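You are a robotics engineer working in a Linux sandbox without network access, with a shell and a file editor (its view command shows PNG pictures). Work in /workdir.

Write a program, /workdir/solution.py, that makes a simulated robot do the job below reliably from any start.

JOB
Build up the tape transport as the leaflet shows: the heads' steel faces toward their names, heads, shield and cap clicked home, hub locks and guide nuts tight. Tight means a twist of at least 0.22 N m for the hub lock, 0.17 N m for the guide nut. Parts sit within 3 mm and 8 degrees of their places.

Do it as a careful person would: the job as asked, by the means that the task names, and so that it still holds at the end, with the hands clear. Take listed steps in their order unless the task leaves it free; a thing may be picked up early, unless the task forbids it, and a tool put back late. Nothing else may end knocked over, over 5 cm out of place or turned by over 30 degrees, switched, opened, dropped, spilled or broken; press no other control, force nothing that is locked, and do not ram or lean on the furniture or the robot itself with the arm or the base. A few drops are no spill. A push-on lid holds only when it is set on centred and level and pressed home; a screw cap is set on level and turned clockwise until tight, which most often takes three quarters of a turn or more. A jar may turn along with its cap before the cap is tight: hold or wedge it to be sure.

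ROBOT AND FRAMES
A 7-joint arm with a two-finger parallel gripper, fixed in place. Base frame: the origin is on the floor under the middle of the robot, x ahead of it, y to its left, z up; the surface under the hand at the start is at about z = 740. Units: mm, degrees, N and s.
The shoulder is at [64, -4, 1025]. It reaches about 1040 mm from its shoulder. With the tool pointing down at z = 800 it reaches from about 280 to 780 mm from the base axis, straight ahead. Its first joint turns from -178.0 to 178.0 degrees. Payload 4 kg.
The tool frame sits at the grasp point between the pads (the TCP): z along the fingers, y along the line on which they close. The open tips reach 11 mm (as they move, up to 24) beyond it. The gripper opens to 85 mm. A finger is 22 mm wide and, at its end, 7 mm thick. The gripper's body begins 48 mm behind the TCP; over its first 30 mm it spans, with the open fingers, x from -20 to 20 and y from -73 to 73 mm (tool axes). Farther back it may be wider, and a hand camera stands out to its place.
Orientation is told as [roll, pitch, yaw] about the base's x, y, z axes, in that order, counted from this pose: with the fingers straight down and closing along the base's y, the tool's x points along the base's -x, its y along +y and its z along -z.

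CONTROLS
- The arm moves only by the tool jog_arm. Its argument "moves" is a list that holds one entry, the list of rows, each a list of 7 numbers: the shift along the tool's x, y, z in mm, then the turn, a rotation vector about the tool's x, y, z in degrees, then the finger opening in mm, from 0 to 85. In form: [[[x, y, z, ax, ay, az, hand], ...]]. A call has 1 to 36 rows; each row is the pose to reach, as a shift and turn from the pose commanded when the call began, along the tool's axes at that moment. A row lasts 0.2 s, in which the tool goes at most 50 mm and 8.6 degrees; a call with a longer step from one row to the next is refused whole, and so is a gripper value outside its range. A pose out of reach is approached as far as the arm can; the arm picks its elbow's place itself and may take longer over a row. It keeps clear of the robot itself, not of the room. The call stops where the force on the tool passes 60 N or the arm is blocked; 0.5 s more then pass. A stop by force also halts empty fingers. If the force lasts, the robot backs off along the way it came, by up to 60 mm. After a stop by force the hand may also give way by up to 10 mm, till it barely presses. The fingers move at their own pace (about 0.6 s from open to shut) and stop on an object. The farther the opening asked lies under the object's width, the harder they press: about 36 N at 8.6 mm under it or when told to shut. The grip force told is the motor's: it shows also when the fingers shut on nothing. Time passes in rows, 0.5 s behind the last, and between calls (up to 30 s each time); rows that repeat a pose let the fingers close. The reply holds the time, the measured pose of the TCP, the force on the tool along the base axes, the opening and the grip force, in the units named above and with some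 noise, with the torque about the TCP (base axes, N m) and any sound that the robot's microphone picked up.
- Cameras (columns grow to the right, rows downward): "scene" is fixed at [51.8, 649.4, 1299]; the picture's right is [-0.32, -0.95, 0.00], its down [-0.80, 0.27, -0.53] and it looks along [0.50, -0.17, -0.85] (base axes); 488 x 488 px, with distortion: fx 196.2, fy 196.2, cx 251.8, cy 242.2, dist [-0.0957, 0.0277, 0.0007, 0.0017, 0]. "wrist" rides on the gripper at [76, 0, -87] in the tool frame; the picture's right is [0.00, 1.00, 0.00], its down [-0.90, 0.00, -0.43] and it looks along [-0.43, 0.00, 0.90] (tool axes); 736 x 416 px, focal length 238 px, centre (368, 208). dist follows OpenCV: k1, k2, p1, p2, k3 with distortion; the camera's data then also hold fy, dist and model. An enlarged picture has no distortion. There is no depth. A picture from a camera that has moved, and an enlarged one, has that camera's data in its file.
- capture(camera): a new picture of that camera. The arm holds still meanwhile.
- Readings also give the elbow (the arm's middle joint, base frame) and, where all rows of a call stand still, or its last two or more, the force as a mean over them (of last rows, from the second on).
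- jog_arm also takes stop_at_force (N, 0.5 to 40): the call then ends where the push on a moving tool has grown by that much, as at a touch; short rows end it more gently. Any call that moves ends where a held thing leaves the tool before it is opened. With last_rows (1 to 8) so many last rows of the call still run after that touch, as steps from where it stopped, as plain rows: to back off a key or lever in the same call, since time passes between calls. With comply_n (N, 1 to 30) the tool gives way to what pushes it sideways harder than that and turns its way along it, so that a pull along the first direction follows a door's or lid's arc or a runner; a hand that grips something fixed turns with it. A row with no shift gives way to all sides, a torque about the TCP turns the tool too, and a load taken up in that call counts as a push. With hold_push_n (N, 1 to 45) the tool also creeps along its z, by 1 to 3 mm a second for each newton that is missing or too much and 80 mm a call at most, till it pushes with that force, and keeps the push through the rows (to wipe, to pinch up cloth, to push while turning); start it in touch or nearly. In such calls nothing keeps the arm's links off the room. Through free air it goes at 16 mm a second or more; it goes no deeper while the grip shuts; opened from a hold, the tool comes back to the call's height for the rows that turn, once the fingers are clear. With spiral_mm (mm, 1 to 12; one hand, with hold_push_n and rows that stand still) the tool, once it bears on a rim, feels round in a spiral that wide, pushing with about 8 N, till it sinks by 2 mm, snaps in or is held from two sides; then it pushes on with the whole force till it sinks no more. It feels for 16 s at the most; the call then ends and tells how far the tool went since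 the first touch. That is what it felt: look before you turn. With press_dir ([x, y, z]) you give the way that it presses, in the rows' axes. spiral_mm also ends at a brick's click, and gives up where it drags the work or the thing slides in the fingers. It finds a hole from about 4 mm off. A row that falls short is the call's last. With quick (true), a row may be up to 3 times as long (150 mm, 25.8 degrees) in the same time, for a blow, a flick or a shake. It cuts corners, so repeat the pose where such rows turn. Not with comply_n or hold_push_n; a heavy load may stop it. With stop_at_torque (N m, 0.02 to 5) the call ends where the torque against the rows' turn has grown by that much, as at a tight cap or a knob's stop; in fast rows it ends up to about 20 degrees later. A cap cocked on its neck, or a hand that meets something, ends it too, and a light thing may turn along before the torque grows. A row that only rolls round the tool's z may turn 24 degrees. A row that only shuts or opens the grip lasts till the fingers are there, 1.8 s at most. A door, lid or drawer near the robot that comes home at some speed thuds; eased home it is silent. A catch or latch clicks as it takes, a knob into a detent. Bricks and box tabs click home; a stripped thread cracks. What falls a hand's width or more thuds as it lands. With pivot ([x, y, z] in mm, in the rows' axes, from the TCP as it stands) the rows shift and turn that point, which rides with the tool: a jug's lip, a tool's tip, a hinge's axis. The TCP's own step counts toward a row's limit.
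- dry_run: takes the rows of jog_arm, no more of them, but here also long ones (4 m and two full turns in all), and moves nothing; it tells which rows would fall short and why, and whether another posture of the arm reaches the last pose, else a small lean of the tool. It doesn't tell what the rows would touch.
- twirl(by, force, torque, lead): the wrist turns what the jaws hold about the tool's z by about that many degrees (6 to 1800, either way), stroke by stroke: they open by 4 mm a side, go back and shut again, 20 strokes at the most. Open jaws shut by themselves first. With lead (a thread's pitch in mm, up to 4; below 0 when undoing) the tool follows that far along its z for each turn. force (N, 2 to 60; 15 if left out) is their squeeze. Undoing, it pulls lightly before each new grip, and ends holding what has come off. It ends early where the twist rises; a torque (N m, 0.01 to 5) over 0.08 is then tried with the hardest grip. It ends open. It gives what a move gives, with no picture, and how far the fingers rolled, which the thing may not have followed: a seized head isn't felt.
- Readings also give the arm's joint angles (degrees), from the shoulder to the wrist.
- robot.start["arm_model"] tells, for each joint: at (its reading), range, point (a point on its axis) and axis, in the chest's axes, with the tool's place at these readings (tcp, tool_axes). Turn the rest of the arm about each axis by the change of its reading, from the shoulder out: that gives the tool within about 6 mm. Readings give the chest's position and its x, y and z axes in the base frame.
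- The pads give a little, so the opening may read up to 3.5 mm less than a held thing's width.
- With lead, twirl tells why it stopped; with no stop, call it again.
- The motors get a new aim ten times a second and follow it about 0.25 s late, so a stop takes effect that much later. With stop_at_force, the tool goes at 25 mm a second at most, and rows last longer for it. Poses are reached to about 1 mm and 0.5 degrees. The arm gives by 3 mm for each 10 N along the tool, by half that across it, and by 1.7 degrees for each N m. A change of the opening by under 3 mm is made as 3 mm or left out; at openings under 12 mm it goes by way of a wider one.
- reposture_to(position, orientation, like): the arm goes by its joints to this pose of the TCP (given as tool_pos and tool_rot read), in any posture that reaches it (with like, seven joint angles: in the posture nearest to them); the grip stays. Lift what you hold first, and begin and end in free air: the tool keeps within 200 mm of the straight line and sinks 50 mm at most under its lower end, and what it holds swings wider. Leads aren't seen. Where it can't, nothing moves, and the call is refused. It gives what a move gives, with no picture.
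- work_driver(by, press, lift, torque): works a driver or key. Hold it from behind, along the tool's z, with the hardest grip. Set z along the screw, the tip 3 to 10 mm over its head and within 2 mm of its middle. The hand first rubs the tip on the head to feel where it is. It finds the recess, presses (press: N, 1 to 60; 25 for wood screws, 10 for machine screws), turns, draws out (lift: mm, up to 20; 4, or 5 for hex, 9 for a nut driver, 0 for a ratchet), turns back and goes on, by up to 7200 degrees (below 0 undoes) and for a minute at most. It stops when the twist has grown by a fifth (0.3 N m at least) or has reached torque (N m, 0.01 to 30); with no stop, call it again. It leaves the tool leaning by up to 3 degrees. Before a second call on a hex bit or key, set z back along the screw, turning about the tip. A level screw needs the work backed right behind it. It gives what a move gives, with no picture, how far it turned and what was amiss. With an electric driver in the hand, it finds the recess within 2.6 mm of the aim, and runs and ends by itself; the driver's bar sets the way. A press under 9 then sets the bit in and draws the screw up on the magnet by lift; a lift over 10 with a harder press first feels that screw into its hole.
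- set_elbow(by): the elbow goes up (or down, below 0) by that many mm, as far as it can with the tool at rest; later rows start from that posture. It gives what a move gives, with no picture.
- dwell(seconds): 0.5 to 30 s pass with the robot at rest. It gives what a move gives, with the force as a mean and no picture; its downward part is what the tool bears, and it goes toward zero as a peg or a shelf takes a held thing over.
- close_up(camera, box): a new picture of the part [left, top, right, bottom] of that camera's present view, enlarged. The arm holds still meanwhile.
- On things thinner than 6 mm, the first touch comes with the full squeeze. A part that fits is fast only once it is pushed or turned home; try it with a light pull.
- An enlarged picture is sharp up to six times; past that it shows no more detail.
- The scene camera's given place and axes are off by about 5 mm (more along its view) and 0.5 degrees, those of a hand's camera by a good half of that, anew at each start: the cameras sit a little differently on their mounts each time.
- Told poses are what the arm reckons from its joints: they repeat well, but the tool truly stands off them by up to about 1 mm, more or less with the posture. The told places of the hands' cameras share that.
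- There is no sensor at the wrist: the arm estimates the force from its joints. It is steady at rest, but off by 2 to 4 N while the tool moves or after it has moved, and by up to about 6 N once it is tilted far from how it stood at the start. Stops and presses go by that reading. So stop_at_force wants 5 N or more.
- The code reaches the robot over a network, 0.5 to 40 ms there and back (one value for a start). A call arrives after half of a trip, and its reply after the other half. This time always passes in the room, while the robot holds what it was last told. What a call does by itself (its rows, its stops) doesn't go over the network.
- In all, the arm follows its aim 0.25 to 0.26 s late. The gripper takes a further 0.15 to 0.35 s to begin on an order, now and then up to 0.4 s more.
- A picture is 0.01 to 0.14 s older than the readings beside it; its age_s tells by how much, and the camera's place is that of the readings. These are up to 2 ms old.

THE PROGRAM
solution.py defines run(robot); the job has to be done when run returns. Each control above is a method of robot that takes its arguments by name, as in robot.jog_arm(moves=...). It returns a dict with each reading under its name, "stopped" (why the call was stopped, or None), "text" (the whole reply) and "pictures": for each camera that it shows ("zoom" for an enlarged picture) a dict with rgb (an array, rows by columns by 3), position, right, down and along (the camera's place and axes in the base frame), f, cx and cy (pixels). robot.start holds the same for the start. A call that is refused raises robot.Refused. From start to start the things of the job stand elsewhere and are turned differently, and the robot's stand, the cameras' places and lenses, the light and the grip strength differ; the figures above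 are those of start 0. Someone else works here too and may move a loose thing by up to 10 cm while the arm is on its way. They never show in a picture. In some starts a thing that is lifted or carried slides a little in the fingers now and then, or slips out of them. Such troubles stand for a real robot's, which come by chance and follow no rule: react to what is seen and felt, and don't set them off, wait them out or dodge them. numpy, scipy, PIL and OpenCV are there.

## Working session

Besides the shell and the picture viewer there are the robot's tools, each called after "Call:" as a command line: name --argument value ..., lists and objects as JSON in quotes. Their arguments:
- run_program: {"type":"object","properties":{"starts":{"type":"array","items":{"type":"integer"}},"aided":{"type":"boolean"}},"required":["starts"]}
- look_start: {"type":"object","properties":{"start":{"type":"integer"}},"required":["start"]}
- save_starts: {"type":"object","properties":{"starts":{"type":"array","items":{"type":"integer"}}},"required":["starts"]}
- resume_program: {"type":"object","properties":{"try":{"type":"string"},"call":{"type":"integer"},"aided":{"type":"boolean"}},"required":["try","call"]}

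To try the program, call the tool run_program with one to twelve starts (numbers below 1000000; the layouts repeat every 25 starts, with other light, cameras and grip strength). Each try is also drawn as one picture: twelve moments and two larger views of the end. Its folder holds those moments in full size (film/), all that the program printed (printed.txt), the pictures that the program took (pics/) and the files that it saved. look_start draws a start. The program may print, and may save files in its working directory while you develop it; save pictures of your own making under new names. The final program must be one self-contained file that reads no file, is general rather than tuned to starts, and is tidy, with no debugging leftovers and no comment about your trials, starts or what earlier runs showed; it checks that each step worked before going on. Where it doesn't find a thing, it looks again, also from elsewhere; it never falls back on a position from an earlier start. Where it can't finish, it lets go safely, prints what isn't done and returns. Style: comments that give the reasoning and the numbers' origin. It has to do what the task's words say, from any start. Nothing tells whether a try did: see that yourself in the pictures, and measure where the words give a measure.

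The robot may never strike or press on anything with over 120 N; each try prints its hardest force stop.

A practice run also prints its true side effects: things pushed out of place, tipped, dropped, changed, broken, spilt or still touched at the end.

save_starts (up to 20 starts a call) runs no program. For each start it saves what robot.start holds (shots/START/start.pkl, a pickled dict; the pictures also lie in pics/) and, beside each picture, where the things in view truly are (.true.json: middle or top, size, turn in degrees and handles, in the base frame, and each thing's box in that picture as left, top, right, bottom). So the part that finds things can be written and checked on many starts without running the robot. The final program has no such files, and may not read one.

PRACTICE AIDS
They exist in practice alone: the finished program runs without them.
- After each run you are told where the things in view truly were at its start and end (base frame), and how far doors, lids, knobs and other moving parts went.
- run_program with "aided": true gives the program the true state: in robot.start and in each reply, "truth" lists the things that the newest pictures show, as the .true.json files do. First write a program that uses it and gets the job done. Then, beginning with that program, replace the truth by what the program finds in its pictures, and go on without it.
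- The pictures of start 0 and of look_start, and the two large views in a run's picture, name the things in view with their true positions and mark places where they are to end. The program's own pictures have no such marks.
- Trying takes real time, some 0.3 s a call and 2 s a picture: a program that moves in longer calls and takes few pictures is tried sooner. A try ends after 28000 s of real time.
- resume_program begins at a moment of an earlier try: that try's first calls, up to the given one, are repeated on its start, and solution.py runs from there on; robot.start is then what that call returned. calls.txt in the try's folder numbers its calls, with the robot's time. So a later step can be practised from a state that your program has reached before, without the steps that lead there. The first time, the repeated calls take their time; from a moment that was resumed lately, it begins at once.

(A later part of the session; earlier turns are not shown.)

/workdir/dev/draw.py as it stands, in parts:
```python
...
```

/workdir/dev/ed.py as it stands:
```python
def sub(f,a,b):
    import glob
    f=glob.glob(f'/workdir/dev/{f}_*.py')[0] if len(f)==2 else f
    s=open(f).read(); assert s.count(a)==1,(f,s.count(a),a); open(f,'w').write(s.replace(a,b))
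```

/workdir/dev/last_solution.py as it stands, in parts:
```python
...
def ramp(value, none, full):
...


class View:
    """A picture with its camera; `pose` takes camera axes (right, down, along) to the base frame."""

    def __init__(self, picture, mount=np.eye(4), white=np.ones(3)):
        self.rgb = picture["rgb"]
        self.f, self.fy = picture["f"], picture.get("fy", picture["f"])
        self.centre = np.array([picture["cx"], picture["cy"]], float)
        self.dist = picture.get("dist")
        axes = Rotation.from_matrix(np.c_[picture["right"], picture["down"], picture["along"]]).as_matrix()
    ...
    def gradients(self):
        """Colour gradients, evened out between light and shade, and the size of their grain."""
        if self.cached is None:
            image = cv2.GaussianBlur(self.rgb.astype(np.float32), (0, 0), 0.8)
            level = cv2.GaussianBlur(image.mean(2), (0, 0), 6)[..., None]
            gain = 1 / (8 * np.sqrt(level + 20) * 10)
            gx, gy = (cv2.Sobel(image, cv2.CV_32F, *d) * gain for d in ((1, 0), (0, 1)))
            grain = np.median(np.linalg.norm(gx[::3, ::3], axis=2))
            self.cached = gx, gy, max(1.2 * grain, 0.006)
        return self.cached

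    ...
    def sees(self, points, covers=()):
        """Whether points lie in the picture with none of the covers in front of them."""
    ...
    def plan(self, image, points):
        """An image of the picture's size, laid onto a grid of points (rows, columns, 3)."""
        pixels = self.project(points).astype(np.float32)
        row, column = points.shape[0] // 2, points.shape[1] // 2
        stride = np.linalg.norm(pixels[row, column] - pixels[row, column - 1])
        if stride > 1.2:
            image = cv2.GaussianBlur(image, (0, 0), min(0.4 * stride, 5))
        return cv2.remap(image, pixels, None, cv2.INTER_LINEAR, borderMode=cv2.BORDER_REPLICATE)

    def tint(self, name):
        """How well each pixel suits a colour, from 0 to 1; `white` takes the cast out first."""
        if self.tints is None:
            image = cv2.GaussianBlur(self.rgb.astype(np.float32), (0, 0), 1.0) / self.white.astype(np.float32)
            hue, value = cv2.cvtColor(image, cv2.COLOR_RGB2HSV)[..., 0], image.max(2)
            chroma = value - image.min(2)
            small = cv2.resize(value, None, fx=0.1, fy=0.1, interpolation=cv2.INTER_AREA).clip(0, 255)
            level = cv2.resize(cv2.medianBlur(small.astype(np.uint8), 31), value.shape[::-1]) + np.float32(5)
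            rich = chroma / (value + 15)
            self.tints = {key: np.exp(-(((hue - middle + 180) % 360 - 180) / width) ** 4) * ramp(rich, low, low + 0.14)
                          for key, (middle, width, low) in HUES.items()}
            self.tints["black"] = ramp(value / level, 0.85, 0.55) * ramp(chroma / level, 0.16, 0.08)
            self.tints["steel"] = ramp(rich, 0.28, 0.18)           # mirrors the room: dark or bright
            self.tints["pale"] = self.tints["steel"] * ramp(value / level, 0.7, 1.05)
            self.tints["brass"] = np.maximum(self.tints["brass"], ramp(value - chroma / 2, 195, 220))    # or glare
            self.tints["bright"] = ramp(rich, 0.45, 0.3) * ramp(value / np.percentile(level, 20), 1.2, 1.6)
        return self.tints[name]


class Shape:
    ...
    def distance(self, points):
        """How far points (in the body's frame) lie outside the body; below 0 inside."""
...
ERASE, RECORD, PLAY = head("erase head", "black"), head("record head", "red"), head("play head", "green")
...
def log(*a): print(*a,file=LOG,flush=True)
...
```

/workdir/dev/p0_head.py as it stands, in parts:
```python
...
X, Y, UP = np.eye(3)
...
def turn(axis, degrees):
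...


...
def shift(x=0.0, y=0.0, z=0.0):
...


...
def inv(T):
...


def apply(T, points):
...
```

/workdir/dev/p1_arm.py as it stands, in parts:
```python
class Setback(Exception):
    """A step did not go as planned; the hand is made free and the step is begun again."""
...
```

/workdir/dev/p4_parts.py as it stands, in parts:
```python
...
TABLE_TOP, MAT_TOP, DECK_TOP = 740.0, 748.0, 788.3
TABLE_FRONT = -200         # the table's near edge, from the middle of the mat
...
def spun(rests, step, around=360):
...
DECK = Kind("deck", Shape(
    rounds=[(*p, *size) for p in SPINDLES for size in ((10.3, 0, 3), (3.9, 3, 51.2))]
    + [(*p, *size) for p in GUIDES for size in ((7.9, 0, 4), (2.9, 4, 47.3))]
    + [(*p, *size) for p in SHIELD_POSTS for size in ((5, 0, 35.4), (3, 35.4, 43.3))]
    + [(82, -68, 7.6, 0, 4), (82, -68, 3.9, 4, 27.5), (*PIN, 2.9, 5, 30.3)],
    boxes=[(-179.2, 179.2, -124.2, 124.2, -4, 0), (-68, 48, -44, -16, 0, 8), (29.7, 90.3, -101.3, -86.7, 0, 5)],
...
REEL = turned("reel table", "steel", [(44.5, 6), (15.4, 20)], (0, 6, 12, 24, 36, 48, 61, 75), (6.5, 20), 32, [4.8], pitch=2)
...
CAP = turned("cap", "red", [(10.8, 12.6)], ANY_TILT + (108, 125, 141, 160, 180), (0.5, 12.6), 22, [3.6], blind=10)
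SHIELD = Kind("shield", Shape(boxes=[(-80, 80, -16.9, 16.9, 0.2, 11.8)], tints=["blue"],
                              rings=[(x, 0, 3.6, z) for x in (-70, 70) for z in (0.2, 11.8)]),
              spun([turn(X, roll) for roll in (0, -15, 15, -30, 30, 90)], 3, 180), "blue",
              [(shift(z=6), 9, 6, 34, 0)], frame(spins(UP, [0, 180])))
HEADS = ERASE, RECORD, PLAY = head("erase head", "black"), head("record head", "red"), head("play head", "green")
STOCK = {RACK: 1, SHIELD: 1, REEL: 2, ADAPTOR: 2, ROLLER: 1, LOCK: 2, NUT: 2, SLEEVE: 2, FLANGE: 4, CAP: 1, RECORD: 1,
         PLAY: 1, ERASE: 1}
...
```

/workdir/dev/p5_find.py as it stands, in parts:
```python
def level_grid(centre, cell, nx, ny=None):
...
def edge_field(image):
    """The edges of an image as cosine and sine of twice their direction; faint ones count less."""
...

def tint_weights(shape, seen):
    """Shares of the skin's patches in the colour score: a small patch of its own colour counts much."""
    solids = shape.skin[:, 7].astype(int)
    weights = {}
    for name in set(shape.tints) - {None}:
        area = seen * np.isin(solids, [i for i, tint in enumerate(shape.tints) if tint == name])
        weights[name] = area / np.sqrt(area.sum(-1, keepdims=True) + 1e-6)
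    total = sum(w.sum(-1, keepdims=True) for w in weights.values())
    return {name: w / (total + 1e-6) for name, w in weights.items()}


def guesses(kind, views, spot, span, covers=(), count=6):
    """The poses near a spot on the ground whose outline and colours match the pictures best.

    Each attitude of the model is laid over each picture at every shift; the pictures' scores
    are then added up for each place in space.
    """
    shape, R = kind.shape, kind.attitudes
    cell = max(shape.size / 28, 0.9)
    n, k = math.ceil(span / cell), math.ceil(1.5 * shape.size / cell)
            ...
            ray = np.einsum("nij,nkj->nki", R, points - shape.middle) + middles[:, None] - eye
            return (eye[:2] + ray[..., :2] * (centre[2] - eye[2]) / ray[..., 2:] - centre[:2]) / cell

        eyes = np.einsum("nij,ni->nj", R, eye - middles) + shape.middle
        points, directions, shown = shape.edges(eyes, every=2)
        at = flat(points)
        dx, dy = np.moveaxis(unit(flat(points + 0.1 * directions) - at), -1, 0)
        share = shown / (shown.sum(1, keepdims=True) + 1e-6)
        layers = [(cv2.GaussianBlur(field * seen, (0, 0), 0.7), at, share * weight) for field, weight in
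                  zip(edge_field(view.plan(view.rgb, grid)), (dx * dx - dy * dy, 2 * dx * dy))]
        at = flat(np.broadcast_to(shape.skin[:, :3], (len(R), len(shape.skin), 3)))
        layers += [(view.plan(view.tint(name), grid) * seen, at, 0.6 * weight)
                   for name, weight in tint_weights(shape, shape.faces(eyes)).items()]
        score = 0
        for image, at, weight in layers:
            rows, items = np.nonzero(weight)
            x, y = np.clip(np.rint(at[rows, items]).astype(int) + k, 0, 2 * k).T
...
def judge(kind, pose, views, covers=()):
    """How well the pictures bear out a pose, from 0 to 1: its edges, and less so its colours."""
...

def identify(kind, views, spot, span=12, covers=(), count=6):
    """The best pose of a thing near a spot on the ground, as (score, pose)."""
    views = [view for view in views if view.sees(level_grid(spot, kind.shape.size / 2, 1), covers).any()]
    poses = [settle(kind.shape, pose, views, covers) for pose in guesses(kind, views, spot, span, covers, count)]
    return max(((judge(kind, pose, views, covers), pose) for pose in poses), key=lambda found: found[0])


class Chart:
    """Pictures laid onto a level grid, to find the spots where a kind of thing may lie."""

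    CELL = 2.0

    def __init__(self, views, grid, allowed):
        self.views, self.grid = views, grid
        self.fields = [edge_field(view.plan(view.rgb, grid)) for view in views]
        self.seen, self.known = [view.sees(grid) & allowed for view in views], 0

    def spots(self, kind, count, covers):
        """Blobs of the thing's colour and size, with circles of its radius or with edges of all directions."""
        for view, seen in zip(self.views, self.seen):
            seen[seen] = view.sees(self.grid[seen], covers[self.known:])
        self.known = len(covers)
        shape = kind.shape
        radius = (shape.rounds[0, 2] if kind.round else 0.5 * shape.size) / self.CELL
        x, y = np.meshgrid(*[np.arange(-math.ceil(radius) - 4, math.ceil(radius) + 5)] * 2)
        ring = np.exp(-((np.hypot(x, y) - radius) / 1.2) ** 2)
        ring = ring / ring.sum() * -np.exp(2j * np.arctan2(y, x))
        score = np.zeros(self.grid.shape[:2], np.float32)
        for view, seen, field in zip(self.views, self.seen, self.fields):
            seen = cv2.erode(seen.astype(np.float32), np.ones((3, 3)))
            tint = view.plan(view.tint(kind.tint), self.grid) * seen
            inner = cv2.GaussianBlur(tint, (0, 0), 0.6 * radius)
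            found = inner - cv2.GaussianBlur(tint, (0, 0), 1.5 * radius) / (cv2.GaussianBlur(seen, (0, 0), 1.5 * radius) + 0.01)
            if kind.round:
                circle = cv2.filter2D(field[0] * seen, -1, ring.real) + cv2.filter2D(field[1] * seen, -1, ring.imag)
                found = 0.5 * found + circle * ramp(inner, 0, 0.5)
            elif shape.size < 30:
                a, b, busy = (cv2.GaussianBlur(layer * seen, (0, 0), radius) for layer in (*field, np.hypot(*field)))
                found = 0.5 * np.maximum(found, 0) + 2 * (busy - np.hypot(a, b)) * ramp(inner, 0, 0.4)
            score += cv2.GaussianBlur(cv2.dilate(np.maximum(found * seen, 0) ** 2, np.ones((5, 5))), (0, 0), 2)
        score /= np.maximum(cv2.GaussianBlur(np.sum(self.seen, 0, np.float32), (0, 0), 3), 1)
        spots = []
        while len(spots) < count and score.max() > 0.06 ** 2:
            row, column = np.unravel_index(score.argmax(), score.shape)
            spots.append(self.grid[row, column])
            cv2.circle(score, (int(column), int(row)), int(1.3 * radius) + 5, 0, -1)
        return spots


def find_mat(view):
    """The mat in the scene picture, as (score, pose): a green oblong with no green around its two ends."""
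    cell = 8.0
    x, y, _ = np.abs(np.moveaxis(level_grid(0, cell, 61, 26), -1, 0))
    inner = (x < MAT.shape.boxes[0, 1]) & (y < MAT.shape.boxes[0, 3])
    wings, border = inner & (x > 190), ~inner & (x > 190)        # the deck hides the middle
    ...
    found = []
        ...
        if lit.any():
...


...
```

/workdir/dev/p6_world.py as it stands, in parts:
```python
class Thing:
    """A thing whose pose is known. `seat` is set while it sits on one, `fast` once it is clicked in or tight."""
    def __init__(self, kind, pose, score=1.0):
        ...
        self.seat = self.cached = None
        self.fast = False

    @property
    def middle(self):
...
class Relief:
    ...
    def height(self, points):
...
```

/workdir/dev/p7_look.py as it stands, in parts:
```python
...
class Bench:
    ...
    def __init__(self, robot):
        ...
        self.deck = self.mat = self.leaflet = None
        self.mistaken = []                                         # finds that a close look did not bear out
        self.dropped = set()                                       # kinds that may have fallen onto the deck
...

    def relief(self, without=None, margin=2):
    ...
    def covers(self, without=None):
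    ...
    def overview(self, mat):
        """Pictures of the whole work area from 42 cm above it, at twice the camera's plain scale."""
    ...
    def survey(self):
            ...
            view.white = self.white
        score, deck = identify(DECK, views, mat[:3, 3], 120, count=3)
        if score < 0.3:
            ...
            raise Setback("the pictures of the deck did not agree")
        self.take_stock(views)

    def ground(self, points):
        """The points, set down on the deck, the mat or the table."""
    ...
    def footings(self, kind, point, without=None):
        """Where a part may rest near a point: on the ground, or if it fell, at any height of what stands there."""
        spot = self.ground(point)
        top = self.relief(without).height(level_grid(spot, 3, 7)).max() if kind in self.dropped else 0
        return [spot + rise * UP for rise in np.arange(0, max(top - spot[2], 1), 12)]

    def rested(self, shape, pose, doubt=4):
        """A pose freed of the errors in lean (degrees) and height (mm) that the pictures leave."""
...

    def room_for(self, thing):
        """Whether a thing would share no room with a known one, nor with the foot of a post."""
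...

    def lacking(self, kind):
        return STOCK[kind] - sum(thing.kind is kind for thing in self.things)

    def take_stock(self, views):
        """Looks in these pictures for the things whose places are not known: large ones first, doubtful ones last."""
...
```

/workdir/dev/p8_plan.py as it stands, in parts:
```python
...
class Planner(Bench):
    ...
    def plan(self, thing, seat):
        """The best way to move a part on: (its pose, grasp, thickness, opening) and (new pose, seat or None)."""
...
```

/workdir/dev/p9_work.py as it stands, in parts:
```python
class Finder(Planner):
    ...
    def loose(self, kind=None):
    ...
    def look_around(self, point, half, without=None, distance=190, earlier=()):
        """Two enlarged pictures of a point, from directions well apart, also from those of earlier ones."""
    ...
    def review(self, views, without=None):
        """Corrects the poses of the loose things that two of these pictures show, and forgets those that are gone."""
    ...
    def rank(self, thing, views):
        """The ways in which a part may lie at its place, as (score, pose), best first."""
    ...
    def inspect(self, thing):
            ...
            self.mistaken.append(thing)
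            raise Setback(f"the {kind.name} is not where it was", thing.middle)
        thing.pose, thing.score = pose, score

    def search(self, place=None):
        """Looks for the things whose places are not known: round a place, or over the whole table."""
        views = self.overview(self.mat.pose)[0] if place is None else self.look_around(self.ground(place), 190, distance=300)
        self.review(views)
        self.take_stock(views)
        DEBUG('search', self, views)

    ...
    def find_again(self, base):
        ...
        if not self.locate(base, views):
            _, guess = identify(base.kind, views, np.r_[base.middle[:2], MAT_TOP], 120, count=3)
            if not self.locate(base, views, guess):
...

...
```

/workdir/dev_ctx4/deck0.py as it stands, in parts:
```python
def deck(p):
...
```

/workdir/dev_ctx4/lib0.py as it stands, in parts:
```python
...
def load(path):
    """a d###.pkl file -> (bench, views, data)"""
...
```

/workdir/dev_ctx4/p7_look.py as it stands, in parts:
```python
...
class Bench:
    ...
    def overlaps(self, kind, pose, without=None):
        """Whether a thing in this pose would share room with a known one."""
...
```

View /tmp/a.png

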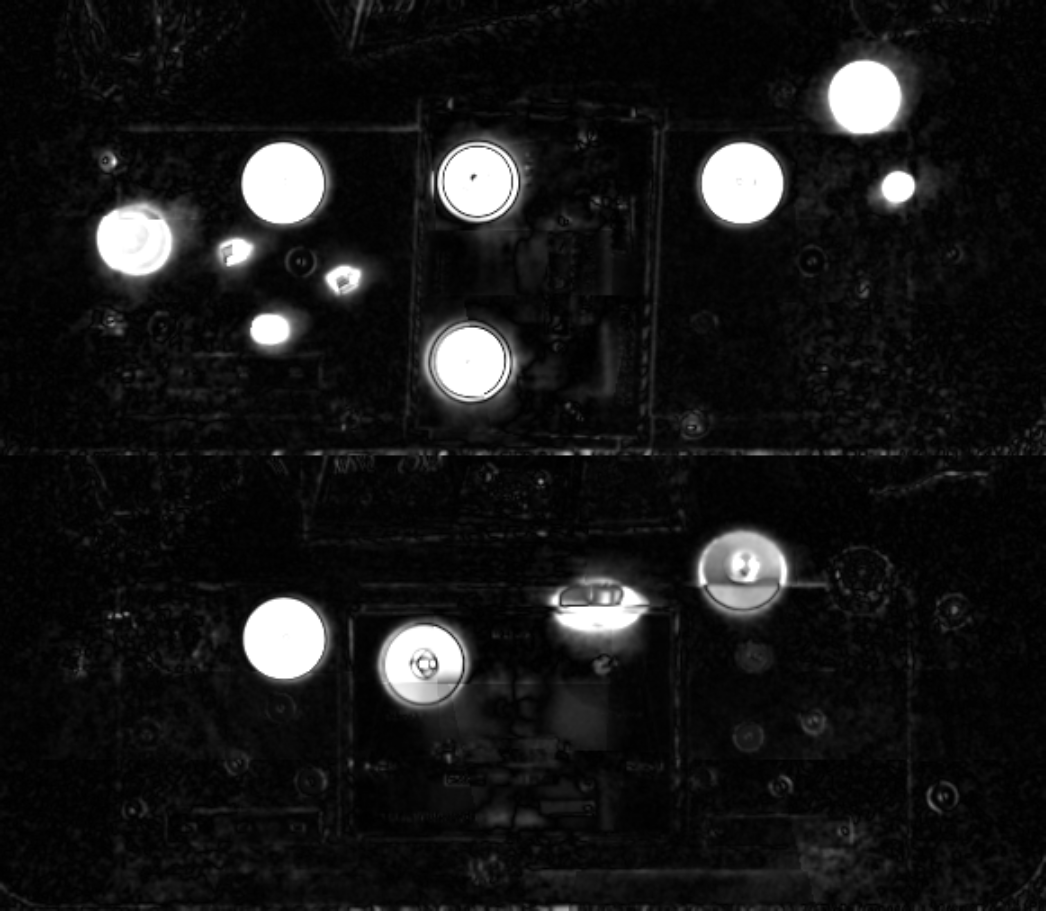

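```bash
cd /workdir && mkdir -p dev/bak && cp dev/p[0-9]_*.py dev/bak/ && python3 - <<'E'
exec(open('dev/ed.py').read())
s=open('dev/p5_find.py').read()
a=s.index('class Chart:'); b=s.index('def find_mat(view):')
s=s[:a]+'''class Chart:
    """Pictures laid onto a level grid, to find the spots where a kind of thing may lie.

    `trust` weighs the scores of what is found at these spots.
    """

    CELL = 2.0

    def __init__(self, views, grid, allowed, trust):
        self.views, self.grid, self.trust = views, grid, trust
        self.fields = [edge_field(view.plan(view.rgb, grid)) for view in views]
        self.seen, self.known = [view.sees(grid) & allowed for view in views], 0

    def likeness(self, number, seen, kind, radius):
        """Blobs of the thing's colour and size, with circles of its radius or with edges of all directions."""
        view, field = self.views[number], self.fields[number] * seen
        tint = view.plan(view.tint(kind.tint), self.grid) * seen
        inner = blur(tint, 0.6 * radius)
        blob = inner - blur(tint, 1.5 * radius) / (blur(seen, 1.5 * radius) + 0.01)
        if kind.round:
            x, y = np.meshgrid(*[np.arange(-math.ceil(radius) - 4, math.ceil(radius) + 5)] * 2)
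            ring = np.exp(-((np.hypot(x, y) - radius) / 1.2) ** 2)
            ring = ring / ring.sum() * -np.exp(2j * np.arctan2(y, x))
            circle = cv2.filter2D(field[0], -1, ring.real) + cv2.filter2D(field[1], -1, ring.imag)
            return 0.5 * blob + circle * ramp(inner, 0, 0.5)
        if kind in HEADS:
            a, b, busy = (blur(layer, radius) for layer in (*field, np.hypot(*field)))
            return 0.5 * np.maximum(blob, 0) + 2 * (busy - np.hypot(a, b)) * ramp(inner, 0, 0.4)
        return blob

    def spots(self, kind, count, covers):
        """The likeliest spots that no known thing covers, best first."""
        radius = (kind.shape.rounds[0, 2] if kind.round else 0.5 * kind.shape.size) / self.CELL
        score = np.zeros(self.grid.shape[:2], np.float32)
        for number, (view, seen) in enumerate(zip(self.views, self.seen)):
            seen[seen] = view.sees(self.grid[seen], covers[self.known:])
            seen = cv2.erode(seen.astype(np.float32), np.ones((3, 3)))
            score += blur(cv2.dilate(np.maximum(self.likeness(number, seen, kind, radius) * seen, 0) ** 2, np.ones((5, 5))), 2)
        self.known = len(covers)
        score /= np.maximum(blur(np.sum(self.seen, 0, np.float32), 3), 1)
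        spots = []
        while len(spots) < count and score.max() > 0.06 ** 2:
            row, column = np.unravel_index(score.argmax(), score.shape)
            spots.append(self.grid[row, column])
            cv2.circle(score, (int(column), int(row)), int(1.3 * radius) + 5, 0, -1)
        return spots


class ChangeChart(Chart):
    """Compares pictures with earlier ones from the same places: this shows a part however it has fallen."""

    def __init__(self, views, earlier, grid, trust):
        super().__init__(views, grid, True, trust)
        self.changed = []
        for view, old, seen in zip(views, earlier, self.seen):
            seen &= old.sees(grid)
            ratio = np.log((view.plan(view.rgb, grid) + np.float32(20)) / (old.plan(old.rgb, grid) + np.float32(20)))
            self.changed.append(ramp(np.linalg.norm(ratio - np.median(ratio[seen], 0), axis=2), 0.15, 0.4))

    def likeness(self, number, seen, kind, radius):
        """Changes with edges in them; a place that a part has left has none."""
        return blur(self.changed[number] * np.hypot(*self.fields[number]) * seen, 0.6 * radius) * math.sqrt(radius / 4)


'''+s[b:]
s=s.replace("cv2.GaussianBlur(field * seen, (0, 0), 0.7)","blur(field * seen, 0.7)")
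open('dev/p5_find.py','w').write(s)
sub('p2','''class View:''','''def blur(image, sigma):
    return cv2.GaussianBlur(image, (0, 0), sigma)


class View:''')
sub('p2','cv2.GaussianBlur(self.rgb.astype(np.float32), (0, 0), 0.8)','blur(self.rgb.astype(np.float32), 0.8)')
sub('p2','cv2.GaussianBlur(image.mean(2), (0, 0), 6)','blur(image.mean(2), 6)')
sub('p2','cv2.GaussianBlur(image, (0, 0), min(0.4 * stride, 5))','blur(image, min(0.4 * stride, 5))')
sub('p2','cv2.GaussianBlur(self.rgb.astype(np.float32), (0, 0), 1.0)','blur(self.rgb.astype(np.float32), 1.0)')

s=open('dev/p7_look.py').read()
a=s.index('    def take_stock(self, views):')
s=s[:a]+'''    def take_stock(self, views, earlier=None):
        """Looks in these pictures for the things whose places are not known: large ones first, doubtful ones last."""
        grid = self.ground(apply(self.mat.pose, level_grid((10, 50, 0), Chart.CELL, 290, 126))) + 8 * UP
        on_deck, doubtful = grid[..., 2] > MAT_TOP + 20, []
        charts = [(Chart(views, grid, ~on_deck, 1.0), STOCK)]
        if earlier:
            charts.insert(0, (ChangeChart(views, earlier, grid, 1.4), STOCK))
        elif self.dropped:         # on the deck or its posts, where sockets and printing look much like parts
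            charts += [(Chart(views, grid + rise * UP, on_deck, 0.8), self.dropped) for rise in (0, 34)]
        for chart, kinds in charts:
            for kind in filter(self.lacking, kinds):
                for spot in chart.spots(kind, self.lacking(kind) + 5, self.covers()):
                    score, pose = max((identify(kind, views, footing, max(12, 0.5 * kind.shape.size), self.covers(), 3)
                                       for footing in self.footings(kind, spot)), key=lambda found: found[0])
                    DEBUG('cand', kind, (score, pose), chart, spot)
                    thing = Thing(kind, self.rested(kind.shape, pose), score * chart.trust)
                    thing.doubtful = score < kind.sure or chart.trust < 1
                    if self.plausible(thing):
                        (doubtful if thing.doubtful else self.things).append(thing)
                    if not self.lacking(kind):
                        break
        for thing in sorted(doubtful, key=lambda thing: thing.kind.sure - thing.score):
            if thing.score > 0.5 * thing.kind.sure and self.lacking(thing.kind) and self.plausible(thing):
                self.things.append(thing)


'''
a=s.index('    def room_for(self, thing):'); b=s.index('    def lacking(self, kind):')
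s=s[:a]+'''    def plausible(self, thing):
        """Whether a find is on the table, shares no room with a known thing or a post's foot, and was not ruled out."""
        posts = np.c_[DECK.shape.rounds[:, :2], DECK.shape.rounds[:, 3] + 3]
        return (apply(inv(self.mat.pose), thing.middle)[1] > TABLE_FRONT
                and thing.shape.distance(apply(inv(thing.pose) @ self.deck.pose, posts)).min() > -2
                and not any(thing.overlaps(other) for other in self.things if other not in (self.mat, self.held))
                and not any(other.kind is thing.kind and np.linalg.norm(other.middle - thing.middle) < 15
                            and thing.score < 1.2 * other.score for other in self.mistaken))

'''+s[b:]
open('dev/p7_look.py','w').write(s)
sub('p7','''        """Where a part may rest near a point: on the ground, or if it fell, at any height of what stands there."""
        spot = self.ground(point)
        top = self.relief(without).height(level_grid(spot, 3, 7)).max() if kind in self.dropped else 0
        return [spot + rise * UP for rise in np.arange(0, max(top - spot[2], 1), 12)]
''','''        """Where a part may rest near a point: on the ground, or if it fell, at any height of what stands round there."""
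        if kind not in self.dropped:
            return [self.ground(point)]
        heights = self.relief(without).height(level_grid(point, 3, 7))
        return [np.r_[point[:2], z] for z in np.arange(heights.min(), heights.max() + 6, 12)]
''')
sub('p6','''        self.fast = False
''','''        self.fast = self.doubtful = False
''')
sub('p7','''        self.mistaken = [] ''','''        self.vantage = self.first_views = None                     # from where the first overview was taken, and its pictures
        self.mistaken = [] ''')
sub('p7','''        self.take_stock(views)

''','''        self.vantage, self.first_views = mat, views
        self.take_stock(views)

''')
sub('p9','''        views = self.overview(self.mat.pose)[0] if place is None else self.look_around(self.ground(place), 190, distance=300)
        self.review(views)
        self.take_stock(views)
''','''        views = self.overview(self.vantage)[0] if place is None else self.look_around(self.ground(place), 190, distance=300)
        self.review(views)
        self.take_stock(views, self.first_views if place is None else None)
''')
sub('p9','''            raise Setback(f"the {kind.name} is not where it was", thing.middle)
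        thing.pose, thing.score = pose, score
''','''            raise Setback(f"the {kind.name} is not where it was", None if thing.doubtful else thing.middle)
        thing.pose, thing.score, thing.doubtful = pose, score, False
''')
sub('p4','''              spun([turn(X, roll) for roll in (0, -15, 15, -30, 30, 90)], 3, 180), "blue",''','''              spun([turn(X, roll) for roll in (0, -15, 15, -30, 30, -60, 60, 90)] + [turn(Y, -12), turn(Y, 12)], 3, 180), "blue",''')
E
cat > /tmp/t1.py <<'E'
exec(open('/workdir/dev/lib0.py').read())
def DEBUG(tag,*a):
    if tag=='cand': print('  ',a[0].name,round(a[1][0],2),a[2].trust,apply(inv(b.mat.pose),a[3])[:2],apply(inv(b.mat.pose),a[1][1][:3,3]),a[1][1][2,:3])
def first_overview(r,n):
    return [f for f in sorted(glob.glob(f'/workdir/runs/{r}/d*_search.jpg')) if int(f[-14:-11])>n and cv2.imread(f).shape[1]>3000][0][:-3]+'pkl'
for r,n,K in (('051_start43',75,ERASE),('050_start35',35,REEL),('051_start27',94,PLAY),('051_start30',86,PLAY),('051_start40',53,RECORD),('051_start28',83,SHIELD),('051_start33',149,CAP)):
    try: f=first_overview(r,n)
    except IndexError: print(r,'none'); continue
    print(f); b,V,D=load(f); _,V0,_=load(f'/workdir/runs/{r}/d001_survey.pkl')
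    for t in b.loose(K): b.things.remove(t)
    b.dropped={K}
    t0=time.time(); b.take_stock(V,V0); print(round(time.time()-t0),[(round(t.score,2),t.doubtful,apply(inv(b.mat.pose),t.pose[:3,3])) for t in b.loose(K)])
E
python3 /tmp/t1.py
```

```text
/workdir/runs/051_start43/d078_search.pkl
   erase head 0.42 1.4 [-184.   -4.] [-181.27   -3.11   10.12] [ 1.   -0.02  0.02]
   erase head 0.22 1.4 [-200.  -20.] [-189.37  -12.23   -0.43] [-0.01 -0.21  0.98]
   erase head 0.05 1.4 [386. 162.] [379.92 157.73  10.31] [ 0.33 -0.92 -0.23]
   erase head 0.25 1.4 [-206.    2.] [-194.39   -3.85   -0.41] [-0.   -0.09  1.  ]
   erase head 0.05 1.4 [408. 164.] [410.48 154.77  23.02] [-0.42  0.88 -0.23]
   erase head 0.03 1.4 [-442.   26.] [-435.35   31.99   15.48] [ 0.87 -0.35  0.34]
   erase head 0.42 1.0 [-196.   -8.] [-181.35   -3.03    9.99] [ 1.   -0.01  0.02]
   erase head 0.42 1.0 [-176.    2.] [-181.26   -2.98    9.94] [ 1.   -0.01  0.01]
   erase head 0.12 1.0 [-100.  158.] [-79.96 162.73  13.01] [ 0.3  -0.92  0.26]
   erase head 0.07 1.0 [-368.  244.] [-378.35  233.58   10.23] [ 0.87 -0.39 -0.31]
   erase head 0.26 1.0 [160. 162.] [142.14 165.22  10.01] [-0.31 -0.88  0.37]
   erase head 0.27 1.0 [-176. -158.] [-187.65 -148.7    10.48] [-1.   -0.02  0.02]
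33 [(np.float64(0.59), np.True_, array([-181.27,   -3.11,    9.9 ]))]
/workdir/runs/050_start35/d036_search.pkl
   reel table 0.26 1.4 [ 92. 122.] [ 82.46 125.85  62.92] [-0.57 -0.65  0.51]
   reel table 0.15 1.4 [156. 140.] [143.53 116.55  22.24] [-0.04  0.22  0.98]
   reel table 0.14 1.4 [ 32. 150.] [ 24.24 114.7   82.95] [-0.75 -0.62  0.25]
   reel table 0.27 1.4 [258. 162.] [221.35 149.53  44.45] [-0.74 -0.64  0.23]
   reel table 0.2 1.4 [108. 188.] [112.23 206.5   40.94] [-0.74 -0.62  0.27]
   reel table 0.13 1.4 [38. 84.] [ 31.18 100.7   83.27] [-0.74 -0.64  0.2 ]
   reel table 0.06 1.0 [-334.  204.] [-345.1   207.92   34.97] [-0.36 -0.9   0.24]
   reel table 0.13 1.0 [476. 236.] [463.93 246.2   34.95] [-0.57 -0.79  0.23]
   reel table 0.05 1.0 [-540.  302.] [-528.43  263.99   28.97] [-0.35 -0.94  0.01]
   reel table 0.14 1.0 [-526. -152.] [-528.81 -142.21   34.96] [ 0.96 -0.19  0.18]
   reel table 0.27 1.0 [ 386. -202.] [ 395.17 -185.5    34.97] [0.66 0.69 0.28]
   reel table 0.1 1.0 [ 534. -148.] [ 546.38 -145.86   18.13] [-0.02  0.61  0.79]
10 [(np.float64(0.37), np.True_, array([221.35, 149.53,  40.93]))]
/workdir/runs/051_start27/d097_search.pkl
   play head 0.15 1.4 [224. 160.] [231.43 148.73   5.69] [-0.31  0.01  0.95]
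   play head 0.19 1.4 [168. 160.] [173.34 148.9    0.01] [0.04 0.23 0.97]
   play head 0.15 1.4 [200. 160.] [200.4  145.67  14.62] [0.12 0.32 0.94]
   play head 0.07 1.4 [-170. -202.] [-175.74 -214.77   15.27] [ 0.16  0.94 -0.3 ]
   play head 0.05 1.4 [-250. -202.] [-262.7  -208.24   -3.38] [-0.3  -0.1   0.95]
   play head 0.19 1.4 [-264.  -90.] [-259.14  -84.55   14.61] [-0.32 -0.05  0.95]
   play head 0.25 1.0 [-454.  214.] [-456.77  208.93    0.19] [-0.38  0.04  0.92]
   play head 0.32 1.0 [432. 150.] [418.95 146.35   9.64] [-0.34  0.23  0.91]
   play head 0.32 1.0 [-430.  150.] [-421.37  149.58    0.64] [-0.22  0.36  0.9 ]
   play head 0.36 1.0 [-430. -152.] [-432.54 -150.18    0.64] [ 0.27 -0.33  0.9 ]
   play head 0.16 1.0 [-382.  286.] [-384.26  280.14   -1.21] [0.02 0.1  1.  ]
   play head 0.16 1.0 [-452.  236.] [-443.75  245.64    0.5 ] [-0.22 -0.23  0.95]
17 [(np.float64(0.36), np.True_, array([-432.54, -150.18,    8.7 ]))]
/workdir/runs/051_start30/d089_search.pkl
   play head 0.07 1.4 [ 316. -202.] [ 313.6  -204.91   -2.35] [-0.28  0.29  0.92]
   play head 0.07 1.4 [ 288. -202.] [ 291.44 -193.02   13.26] [ 0.87 -0.41 -0.28]
   play head 0.15 1.4 [-228. -128.] [-235.86 -139.01    1.19] [-0.13  0.35  0.93]
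   play head 0.14 1.4 [-314.  -84.] [-297.76  -79.9     8.2 ] [ 0.35 -0.05  0.94]
   play head 0.07 1.4 [ 148. -202.] [ 147.65 -194.28    9.63] [ 0.93 -0.21 -0.29]
   play head 0.07 1.4 [ 266. -200.] [ 268.56 -194.04   10.76] [ 0.7  -0.65 -0.29]
   play head 0.37 1.0 [430. 148.] [427.7  149.65   0.64] [-0.23  0.17  0.96]
   play head 0.23 1.0 [-456.  212.] [-456.73  208.95    0.19] [-0.38  0.05  0.92]
   play head 0.35 1.0 [-430. -152.] [-427.45 -146.67   12.5 ] [0.23 0.28 0.93]
   play head 0.33 1.0 [-430.  150.] [-416.6   146.99   12.64] [-0.23  0.5   0.83]
   play head 0.25 1.0 [ 432. -106.] [ 426.58 -111.62   12.64] [ 0.21 -0.36  0.91]
   play head 0.27 1.0 [-190.  154.] [-191.67  147.65    8.75] [-0.3   0.36  0.89]
18 [(np.float64(0.37), np.True_, array([427.7 , 149.65,   8.44]))]
/workdir/runs/051_start40/d054_search.pkl
   record head 0.06 1.4 [354. 162.] [352.65 154.55  22.23] [ 0.91 -0.33 -0.24]
   record head 0.06 1.4 [384. 160.] [389.46 157.72  10.31] [ 0.33 -0.91 -0.24]
   record head 0.05 1.4 [-442.  110.] [-436.6   105.46   19.23] [-0.92 -0.33 -0.23]
   record head 0.06 1.4 [332. 160.] [331.79 154.48  22.22] [ 0.92 -0.29 -0.24]
   record head 0.05 1.4 [-228.  160.] [-225.45  154.86   22.1 ] [-0.19  0.95 -0.24]
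   record head 0.05 1.4 [-444.  132.] [-435.95  135.06   22.23] [-0.92 -0.33 -0.23]
   record head 0.08 1.0 [ 220. -202.] [ 233.68 -209.17   -2.77] [-0.02 -0.28  0.96]
   record head 0.06 1.0 [  -2. -202.] [  -2.07 -194.49   10.23] [ 0.91 -0.3  -0.28]
11 []
/workdir/runs/051_start28/d098_search.pkl
   shield 0.74 1.4 [192.   8.] [190.68 -45.77  21.33] [-0.07  0.91  0.42]
7 [(np.float64(1.04), False, array([190.69, -45.6 ,  21.33]))]
051_start33 none
```

```bash
cd /workdir && python3 - <<'E'
exec(open('dev/ed.py').read())
sub('p5','''        """Changes with edges in them; a place that a part has left has none."""
        return blur(self.changed[number] * np.hypot(*self.fields[number]) * seen, 0.6 * radius) * math.sqrt(radius / 4)
''','''        """Changes with an outline in them; a place that a part has left shows the mat's edge at the most."""
        return bustle(self.fields[number] * self.changed[number] * seen, radius) * math.sqrt(radius)
''')
sub('p5','''        if kind in HEADS:
            a, b, busy = (blur(layer, radius) for layer in (*field, np.hypot(*field)))
            return 0.5 * np.maximum(blob, 0) + 2 * (busy - np.hypot(a, b)) * ramp(inner, 0, 0.4)
        return blob
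''','''        return 0.5 * np.maximum(blob, 0) + 2 * bustle(field, radius) * ramp(inner, 0, 0.4) if kind in HEADS else blob
''')
sub('p5','''def tint_weights(''','''def bustle(field, radius):
    """How thickly edges of different directions lie round each place; one straight edge counts nothing."""
    a, b, busy = (blur(layer, radius) for layer in (*field, np.hypot(*field)))
    return busy - np.hypot(a, b)


def tint_weights(''')
sub('p7','''        if earlier:
            charts.insert(0, (ChangeChart(views, earlier, grid, 1.4), STOCK))
''','''        if earlier:                # high enough to pass over the rack and the shield
            charts.insert(0, (ChangeChart(views, earlier, grid + 6 * UP, 1.4), STOCK))
''')
E
sed -i 's/if tag==.cand.: print/if tag=="cand" and a[2].trust>1: print/' /tmp/t1.py; python3 /tmp/t1.py
```

```text
/workdir/runs/051_start43/d078_search.pkl
   erase head 0.42 1.4 [-182.   -4.] [-181.36   -3.02    9.99] [ 1.   -0.01  0.02]
   erase head 0.33 1.4 [-202.  -14.] [-182.43   -3.22   10.24] [0.99 0.06 0.1 ]
   erase head 0.08 1.4 [-162.    6.] [-180.11    1.63   10.08] [-0.4  -0.88 -0.27]
   erase head 0.07 1.4 [-164.  -18.] [-177.46   -3.68   11.16] [ 0.25 -0.9  -0.36]
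   erase head 0.25 1.4 [-200.   10.] [-194.46   -3.76   -0.36] [-0.  -0.1  1. ]
   erase head 0.2 1.4 [-184.  -28.] [-179.25   -4.8    11.18] [ 0.95 -0.3  -0.01]
35 [(np.float64(0.59), np.True_, array([-181.35,   -3.02,    9.9 ]))]
/workdir/runs/050_start35/d036_search.pkl
   reel table 0.3 1.4 [ 86. 138.] [ 91.65 131.33  37.06] [-0.55 -0.53  0.64]
   reel table 0.53 1.4 [-114.   78.] [-100.27   71.17   46.12] [ 0.05 -0.    1.  ]
   reel table 0.13 1.4 [152. 134.] [143.81 115.64  25.22] [-0.09  0.24  0.97]
   reel table 0.12 1.4 [ 32. 100.] [ 38.   118.97  83.26] [-0.74 -0.63  0.24]
   reel table 0.26 1.4 [110.  76.] [92.02 69.75 66.45] [ 0.37 -0.24  0.9 ]
   reel table 0.2 1.4 [ 26. 166.] [ 30.41 128.71  40.95] [-0.73 -0.61  0.3 ]
12 [(np.float64(0.42), np.True_, array([ 91.65, 131.33,  38.02]))]
/workdir/runs/051_start27/d097_search.pkl
   play head 0.57 1.4 [-250. -106.] [-247.23 -105.9     9.8 ] [-0.04 -0.01  1.  ]
   play head 0.11 1.4 [-234.  -90.] [-236.6   -78.95   19.4 ] [-0.24 -0.05  0.97]
   play head 0.17 1.4 [-266. -122.] [-265.5  -137.13   20.39] [-0.25 -0.15  0.96]
   play head 0.44 1.4 [-230. -116.] [-243.53 -105.71    9.02] [ 0.11 -0.07  0.99]
   play head 0.09 1.4 [-270.  -96.] [-269.09  -79.97   19.04] [-0.07 -0.38  0.92]
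   play head 0.14 1.4 [-210.  -16.] [-207.1    -7.02    9.38] [-0.24 -0.97  0.06]
19 [(np.float64(0.36), np.True_, array([-432.54, -150.18,    8.7 ]))]
/workdir/runs/051_start30/d089_search.pkl
   play head 0.66 1.4 [-256. -100.] [-257.51 -100.27    8.1 ] [-0.03 -0.01  1.  ]
   play head 0.52 1.4 [-234.  -98.] [-245.67  -98.87   22.16] [-0.99 -0.01 -0.13]
6 [(np.float64(0.72), False, array([-245.67,  -98.86,   22.17]))]
/workdir/runs/051_start40/d054_search.pkl
   record head 0.15 1.4 [-392.  -42.] [-392.23  -39.95   33.6 ] [-0.02  0.12 -0.99]
   record head 0.06 1.4 [  58. -202.] [  73.02 -208.12   -2.12] [0.28 0.01 0.96]
   record head 0.07 1.4 [ 272. -202.] [ 271.9  -194.37   10.69] [ 0.94 -0.19 -0.28]
   record head 0.07 1.4 [  80. -200.] [  73.23 -208.98   -5.47] [ 0.28 -0.02  0.96]
   record head 0.07 1.4 [-424.  118.] [-426.51  135.45   18.5 ] [-0.23 -0.26  0.94]
   record head 0.11 1.4 [-412.  -52.] [-397.05  -50.92   26.69] [ 0.12 -0.99  0.02]
11 []
/workdir/runs/051_start28/d098_search.pkl
   shield 0.09 1.4 [-422.  136.] [-424.94   78.51   -3.82] [-0.09  0.23  0.97]
   shield 0.12 1.4 [130.  50.] [145.08  30.24 115.01] [-0.04  0.89  0.46]
   shield 0.42 1.4 [ 186. -106.] [189.83 -59.05  22.21] [-0.07  0.91  0.42]
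12 [(np.float64(0.59), False, array([189.83, -59.05,  20.89]))]
051_start33 none
```

```bash
cd /workdir && cat > /tmp/t4.py <<'E'
exec(open('/workdir/dev/lib0.py').read())
for f,p in (('051_start27/d094',(-247,-106,20)),('051_start30/d086',(-250,-100,20))):
    b,V,D=load(f'/workdir/runs/{f}_search.pkl')
    for t in b.loose(PLAY): b.things.remove(t)
    b.dropped={PLAY}; t=Thing(PLAY,b.mat.pose@shift(*p)@shift(z=-10)); b.things.append(t)
    last=None
    for s,T in b.rank(t,V)[:9]:
        print(round(s,2),apply(inv(b.mat.pose),apply(T,PLAY.shape.middle)),T[2,:3],round(min(body.distance(apply(inv(U)@T,PLAY.shape.skin[:,:3])).min() for body,U in b.covers(t)),1))
    print()
E
python3 /tmp/t4.py
```

```text
0.5 [-246.78 -106.55   24.35] [-0.  0. -1.] 0.1
0.42 [-246.7  -106.52   24.35] [-0.01  0.   -1.  ] -0.0
0.42 [-250.99 -105.63   18.99] [ 0. -0.  1.] -4.7
0.41 [-246.09 -103.48   18.43] [-0.  0.  1.] -4.2
0.39 [-246.59 -106.33   17.37] [ 0.02 -0.01  1.  ] -5.0
0.37 [-246.38 -106.57   18.11] [0.03 0.05 1.  ] -4.6
0.37 [-249.05 -107.37   24.78] [ 0.23 -0.   -0.97] -0.8
0.37 [-246.87 -107.16   16.53] [-0.01 -0.01  1.  ] -4.1
0.35 [-246.16 -103.73   18.44] [-0.03  0.06  1.  ] -4.4

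0.59 [-254.41  -98.77   20.24] [-1.  0.  0.] 0.4
0.5 [-254.51  -98.85   20.23] [-1.    0.02  0.02] 0.2
0.47 [-258.21 -105.24   15.97] [-0.01 -0.01  1.  ] -3.5
0.43 [-258.21  -99.31   16.21] [-0.01  0.02  1.  ] -3.7
0.43 [-252.35  -97.89   18.49] [-0.98 -0.   -0.2 ] -3.5
0.42 [-258.22  -99.49   14.4 ] [ 0. -0.  1.] -4.6
0.42 [-258.22  -99.49   14.4 ] [ 0. -0.  1.] -4.6
0.41 [-257.89 -104.86   14.4 ] [-0.  0.  1.] -4.6
0.39 [-254.26 -104.54   19.44] [ 0.3  -0.    0.95] -4.9
```

```bash
cd /workdir && python3 - <<'E'
exec(open('dev/ed.py').read())
sub('p5','''def identify(kind, views, spot, span=12, covers=(), count=6):
    """The best pose of a thing near a spot on the ground, as (score, pose)."""''','''def identify(kind, views, spot, span, covers=()):
    """The three best poses of a thing near a spot on the ground, as (score, pose), best first."""''')
sub('p5','''guesses(kind, views, spot, span, covers, count)]
    return max(((judge(kind, pose, views, covers), pose) for pose in poses), key=lambda found: found[0])''','''guesses(kind, views, spot, span, covers, 3)]
    return sorted(((judge(kind, pose, views, covers), pose) for pose in poses), key=lambda found: -found[0])''')
sub('p5','def guesses(kind, views, spot, span, covers=(), count=6):','def guesses(kind, views, spot, span, covers, count):')
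sub('p7','identify(DECK, views, mat[:3, 3], 120, count=3)','identify(DECK, views, mat[:3, 3], 120)[0]')
sub('p9','identify(base.kind, views, np.r_[base.middle[:2], MAT_TOP], 120, count=3)','identify(base.kind, views, np.r_[base.middle[:2], MAT_TOP], 120)[0]')
sub('p7','''                    score, pose = max((identify(kind, views, footing, max(12, 0.5 * kind.shape.size), self.covers(), 3)
                                       for footing in self.footings(kind, spot)), key=lambda found: found[0])
                    DEBUG('cand', kind, (score, pose), chart, spot)
                    thing = Thing(kind, self.rested(kind.shape, pose), score * chart.trust)
                    thing.doubtful = score < kind.sure or chart.trust < 1
                    if self.plausible(thing):
                        (doubtful if thing.doubtful else self.things).append(thing)
''','''                    finds = [Thing(kind, self.rested(kind.shape, pose), score * chart.trust)
                             for footing in self.footings(kind, spot)
                             for score, pose in identify(kind, views, footing, max(12, kind.shape.size / 2), self.covers())]
                    thing = max(filter(self.plausible, finds), key=lambda thing: thing.score, default=None)
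                    DEBUG('cand', kind, thing, chart, spot)
                    if thing:
                        thing.doubtful = thing.score < kind.sure or chart.trust < 1
                        (doubtful if thing.doubtful else self.things).append(thing)
''')
E
python3 - <<'E'
s=open('/tmp/t1.py').read()
a=s.index('def DEBUG'); b=s.index('def first_overview')
s=s[:a]+'''def DEBUG(tag,*a):
    if tag=="cand" and a[2].trust>1 and a[1]: print('  ',a[0].name,round(a[1].score,2),apply(inv(b.mat.pose),a[3])[:2],apply(inv(b.mat.pose),a[1].middle),a[1].pose[2,:3])
'''+s[b:]
open('/tmp/t1.py','w').write(s)
E
python3 /tmp/t1.py; cat dev/tstock.py
```

```text
/workdir/runs/051_start43/d078_search.pkl
   erase head 0.59 [-182.   -4.] [-187.21   -7.66    9.9 ] [ 1. -0.  0.]
5 [(np.float64(0.59), False, array([-181.35,   -3.02,    9.9 ]))]
/workdir/runs/050_start35/d036_search.pkl
   reel table 0.42 [ 86. 138.] [ 91.72 138.98  44.45] [-0.55 -0.53  0.64]
4 [(np.float64(0.42), False, array([ 91.65, 131.33,  38.02]))]
/workdir/runs/051_start27/d097_search.pkl
   play head 0.79 [-250. -106.] [-246.26 -106.68   24.41] [ 0.  0. -1.]
4 [(np.float64(0.79), False, array([-246.62, -105.71,   31.81]))]
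/workdir/runs/051_start30/d089_search.pkl
   play head 0.83 [-256. -100.] [-254.13  -98.94   19.31] [-1. -0.  0.]
5 [(np.float64(0.83), False, array([-246.66,  -99.04,   19.31]))]
/workdir/runs/051_start40/d054_search.pkl
   record head 0.21 [-392.  -42.] [-392.18  -39.79   26.13] [-0.    0.12 -0.99]
   record head 0.09 [ 272. -202.] [ 270.92 -187.21    7.23] [ 0.94 -0.19 -0.28]
   record head 0.09 [  80. -200.] [  84.01 -187.44    8.43] [ 0.18 -0.94 -0.28]
   record head 0.1 [-424.  118.] [-424.82  136.42   25.71] [-0.23 -0.26  0.94]
   record head 0.16 [-412.  -52.] [-400.21  -57.59   27.84] [ 0.12 -0.99  0.  ]
13 []
/workdir/runs/051_start28/d098_search.pkl
   shield 0.13 [-422.  136.] [-423.59   79.07   16.63] [-0.09  0.23  0.97]
   shield 0.16 [130.  50.] [150.4   30.27 117.78] [-0.    0.89  0.46]
   shield 0.59 [ 186. -106.] [195.28 -59.22  23.39] [-0.07  0.91  0.42]
13 [(np.float64(0.59), False, array([189.83, -59.05,  20.89]))]
051_start33 none
exec(open('dev/lib0.py').read())
ims=[]
for st in map(int,sys.argv[1:]):
    b,V,C=bench(st); tr=truth(st); t=time.time(); cands=[]
    def DEBUG(tag,kind,f): cands.append(Thing(kind,f[1],f[0]))
    b.take_stock(V); txt=''
    for x in b.things[3:]:
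        e=[np.linalg.norm(x.middle-y['centre']) for y in tr if y['name']==x.kind.name]
        txt+=f' {x.kind.name.split()[-1 if "head" not in x.kind.name else 0][:4]} {x.score:.2f}'+(f'({min(e):.0f})' if e else '')
    rej=[f'{c.kind.name} {c.score:.2f}' for c in cands if c.score>0.35 and not any(np.linalg.norm(c.middle-x.middle)<15 and c.kind is x.kind for x in b.things)]
    print(st,round(time.time()-t),'s',txt,'\n   lacking',[k.name for k in STOCK if b.lacking(k)],'rejected',rej)
    row=[crop(V,x) for x in b.things if x.kind in (ERASE,RECORD,PLAY,CAP,SHIELD,SLEEVE)]; ims+=row+[row[0]*0]*(7-len(row))
    pickle.dump([(x.kind.name,x.pose) for x in b.things[3:]],open(f'dev/things{st}.pkl','wb'))
sheet(ims,14,'view/a%s.png'%sys.argv[1])
```

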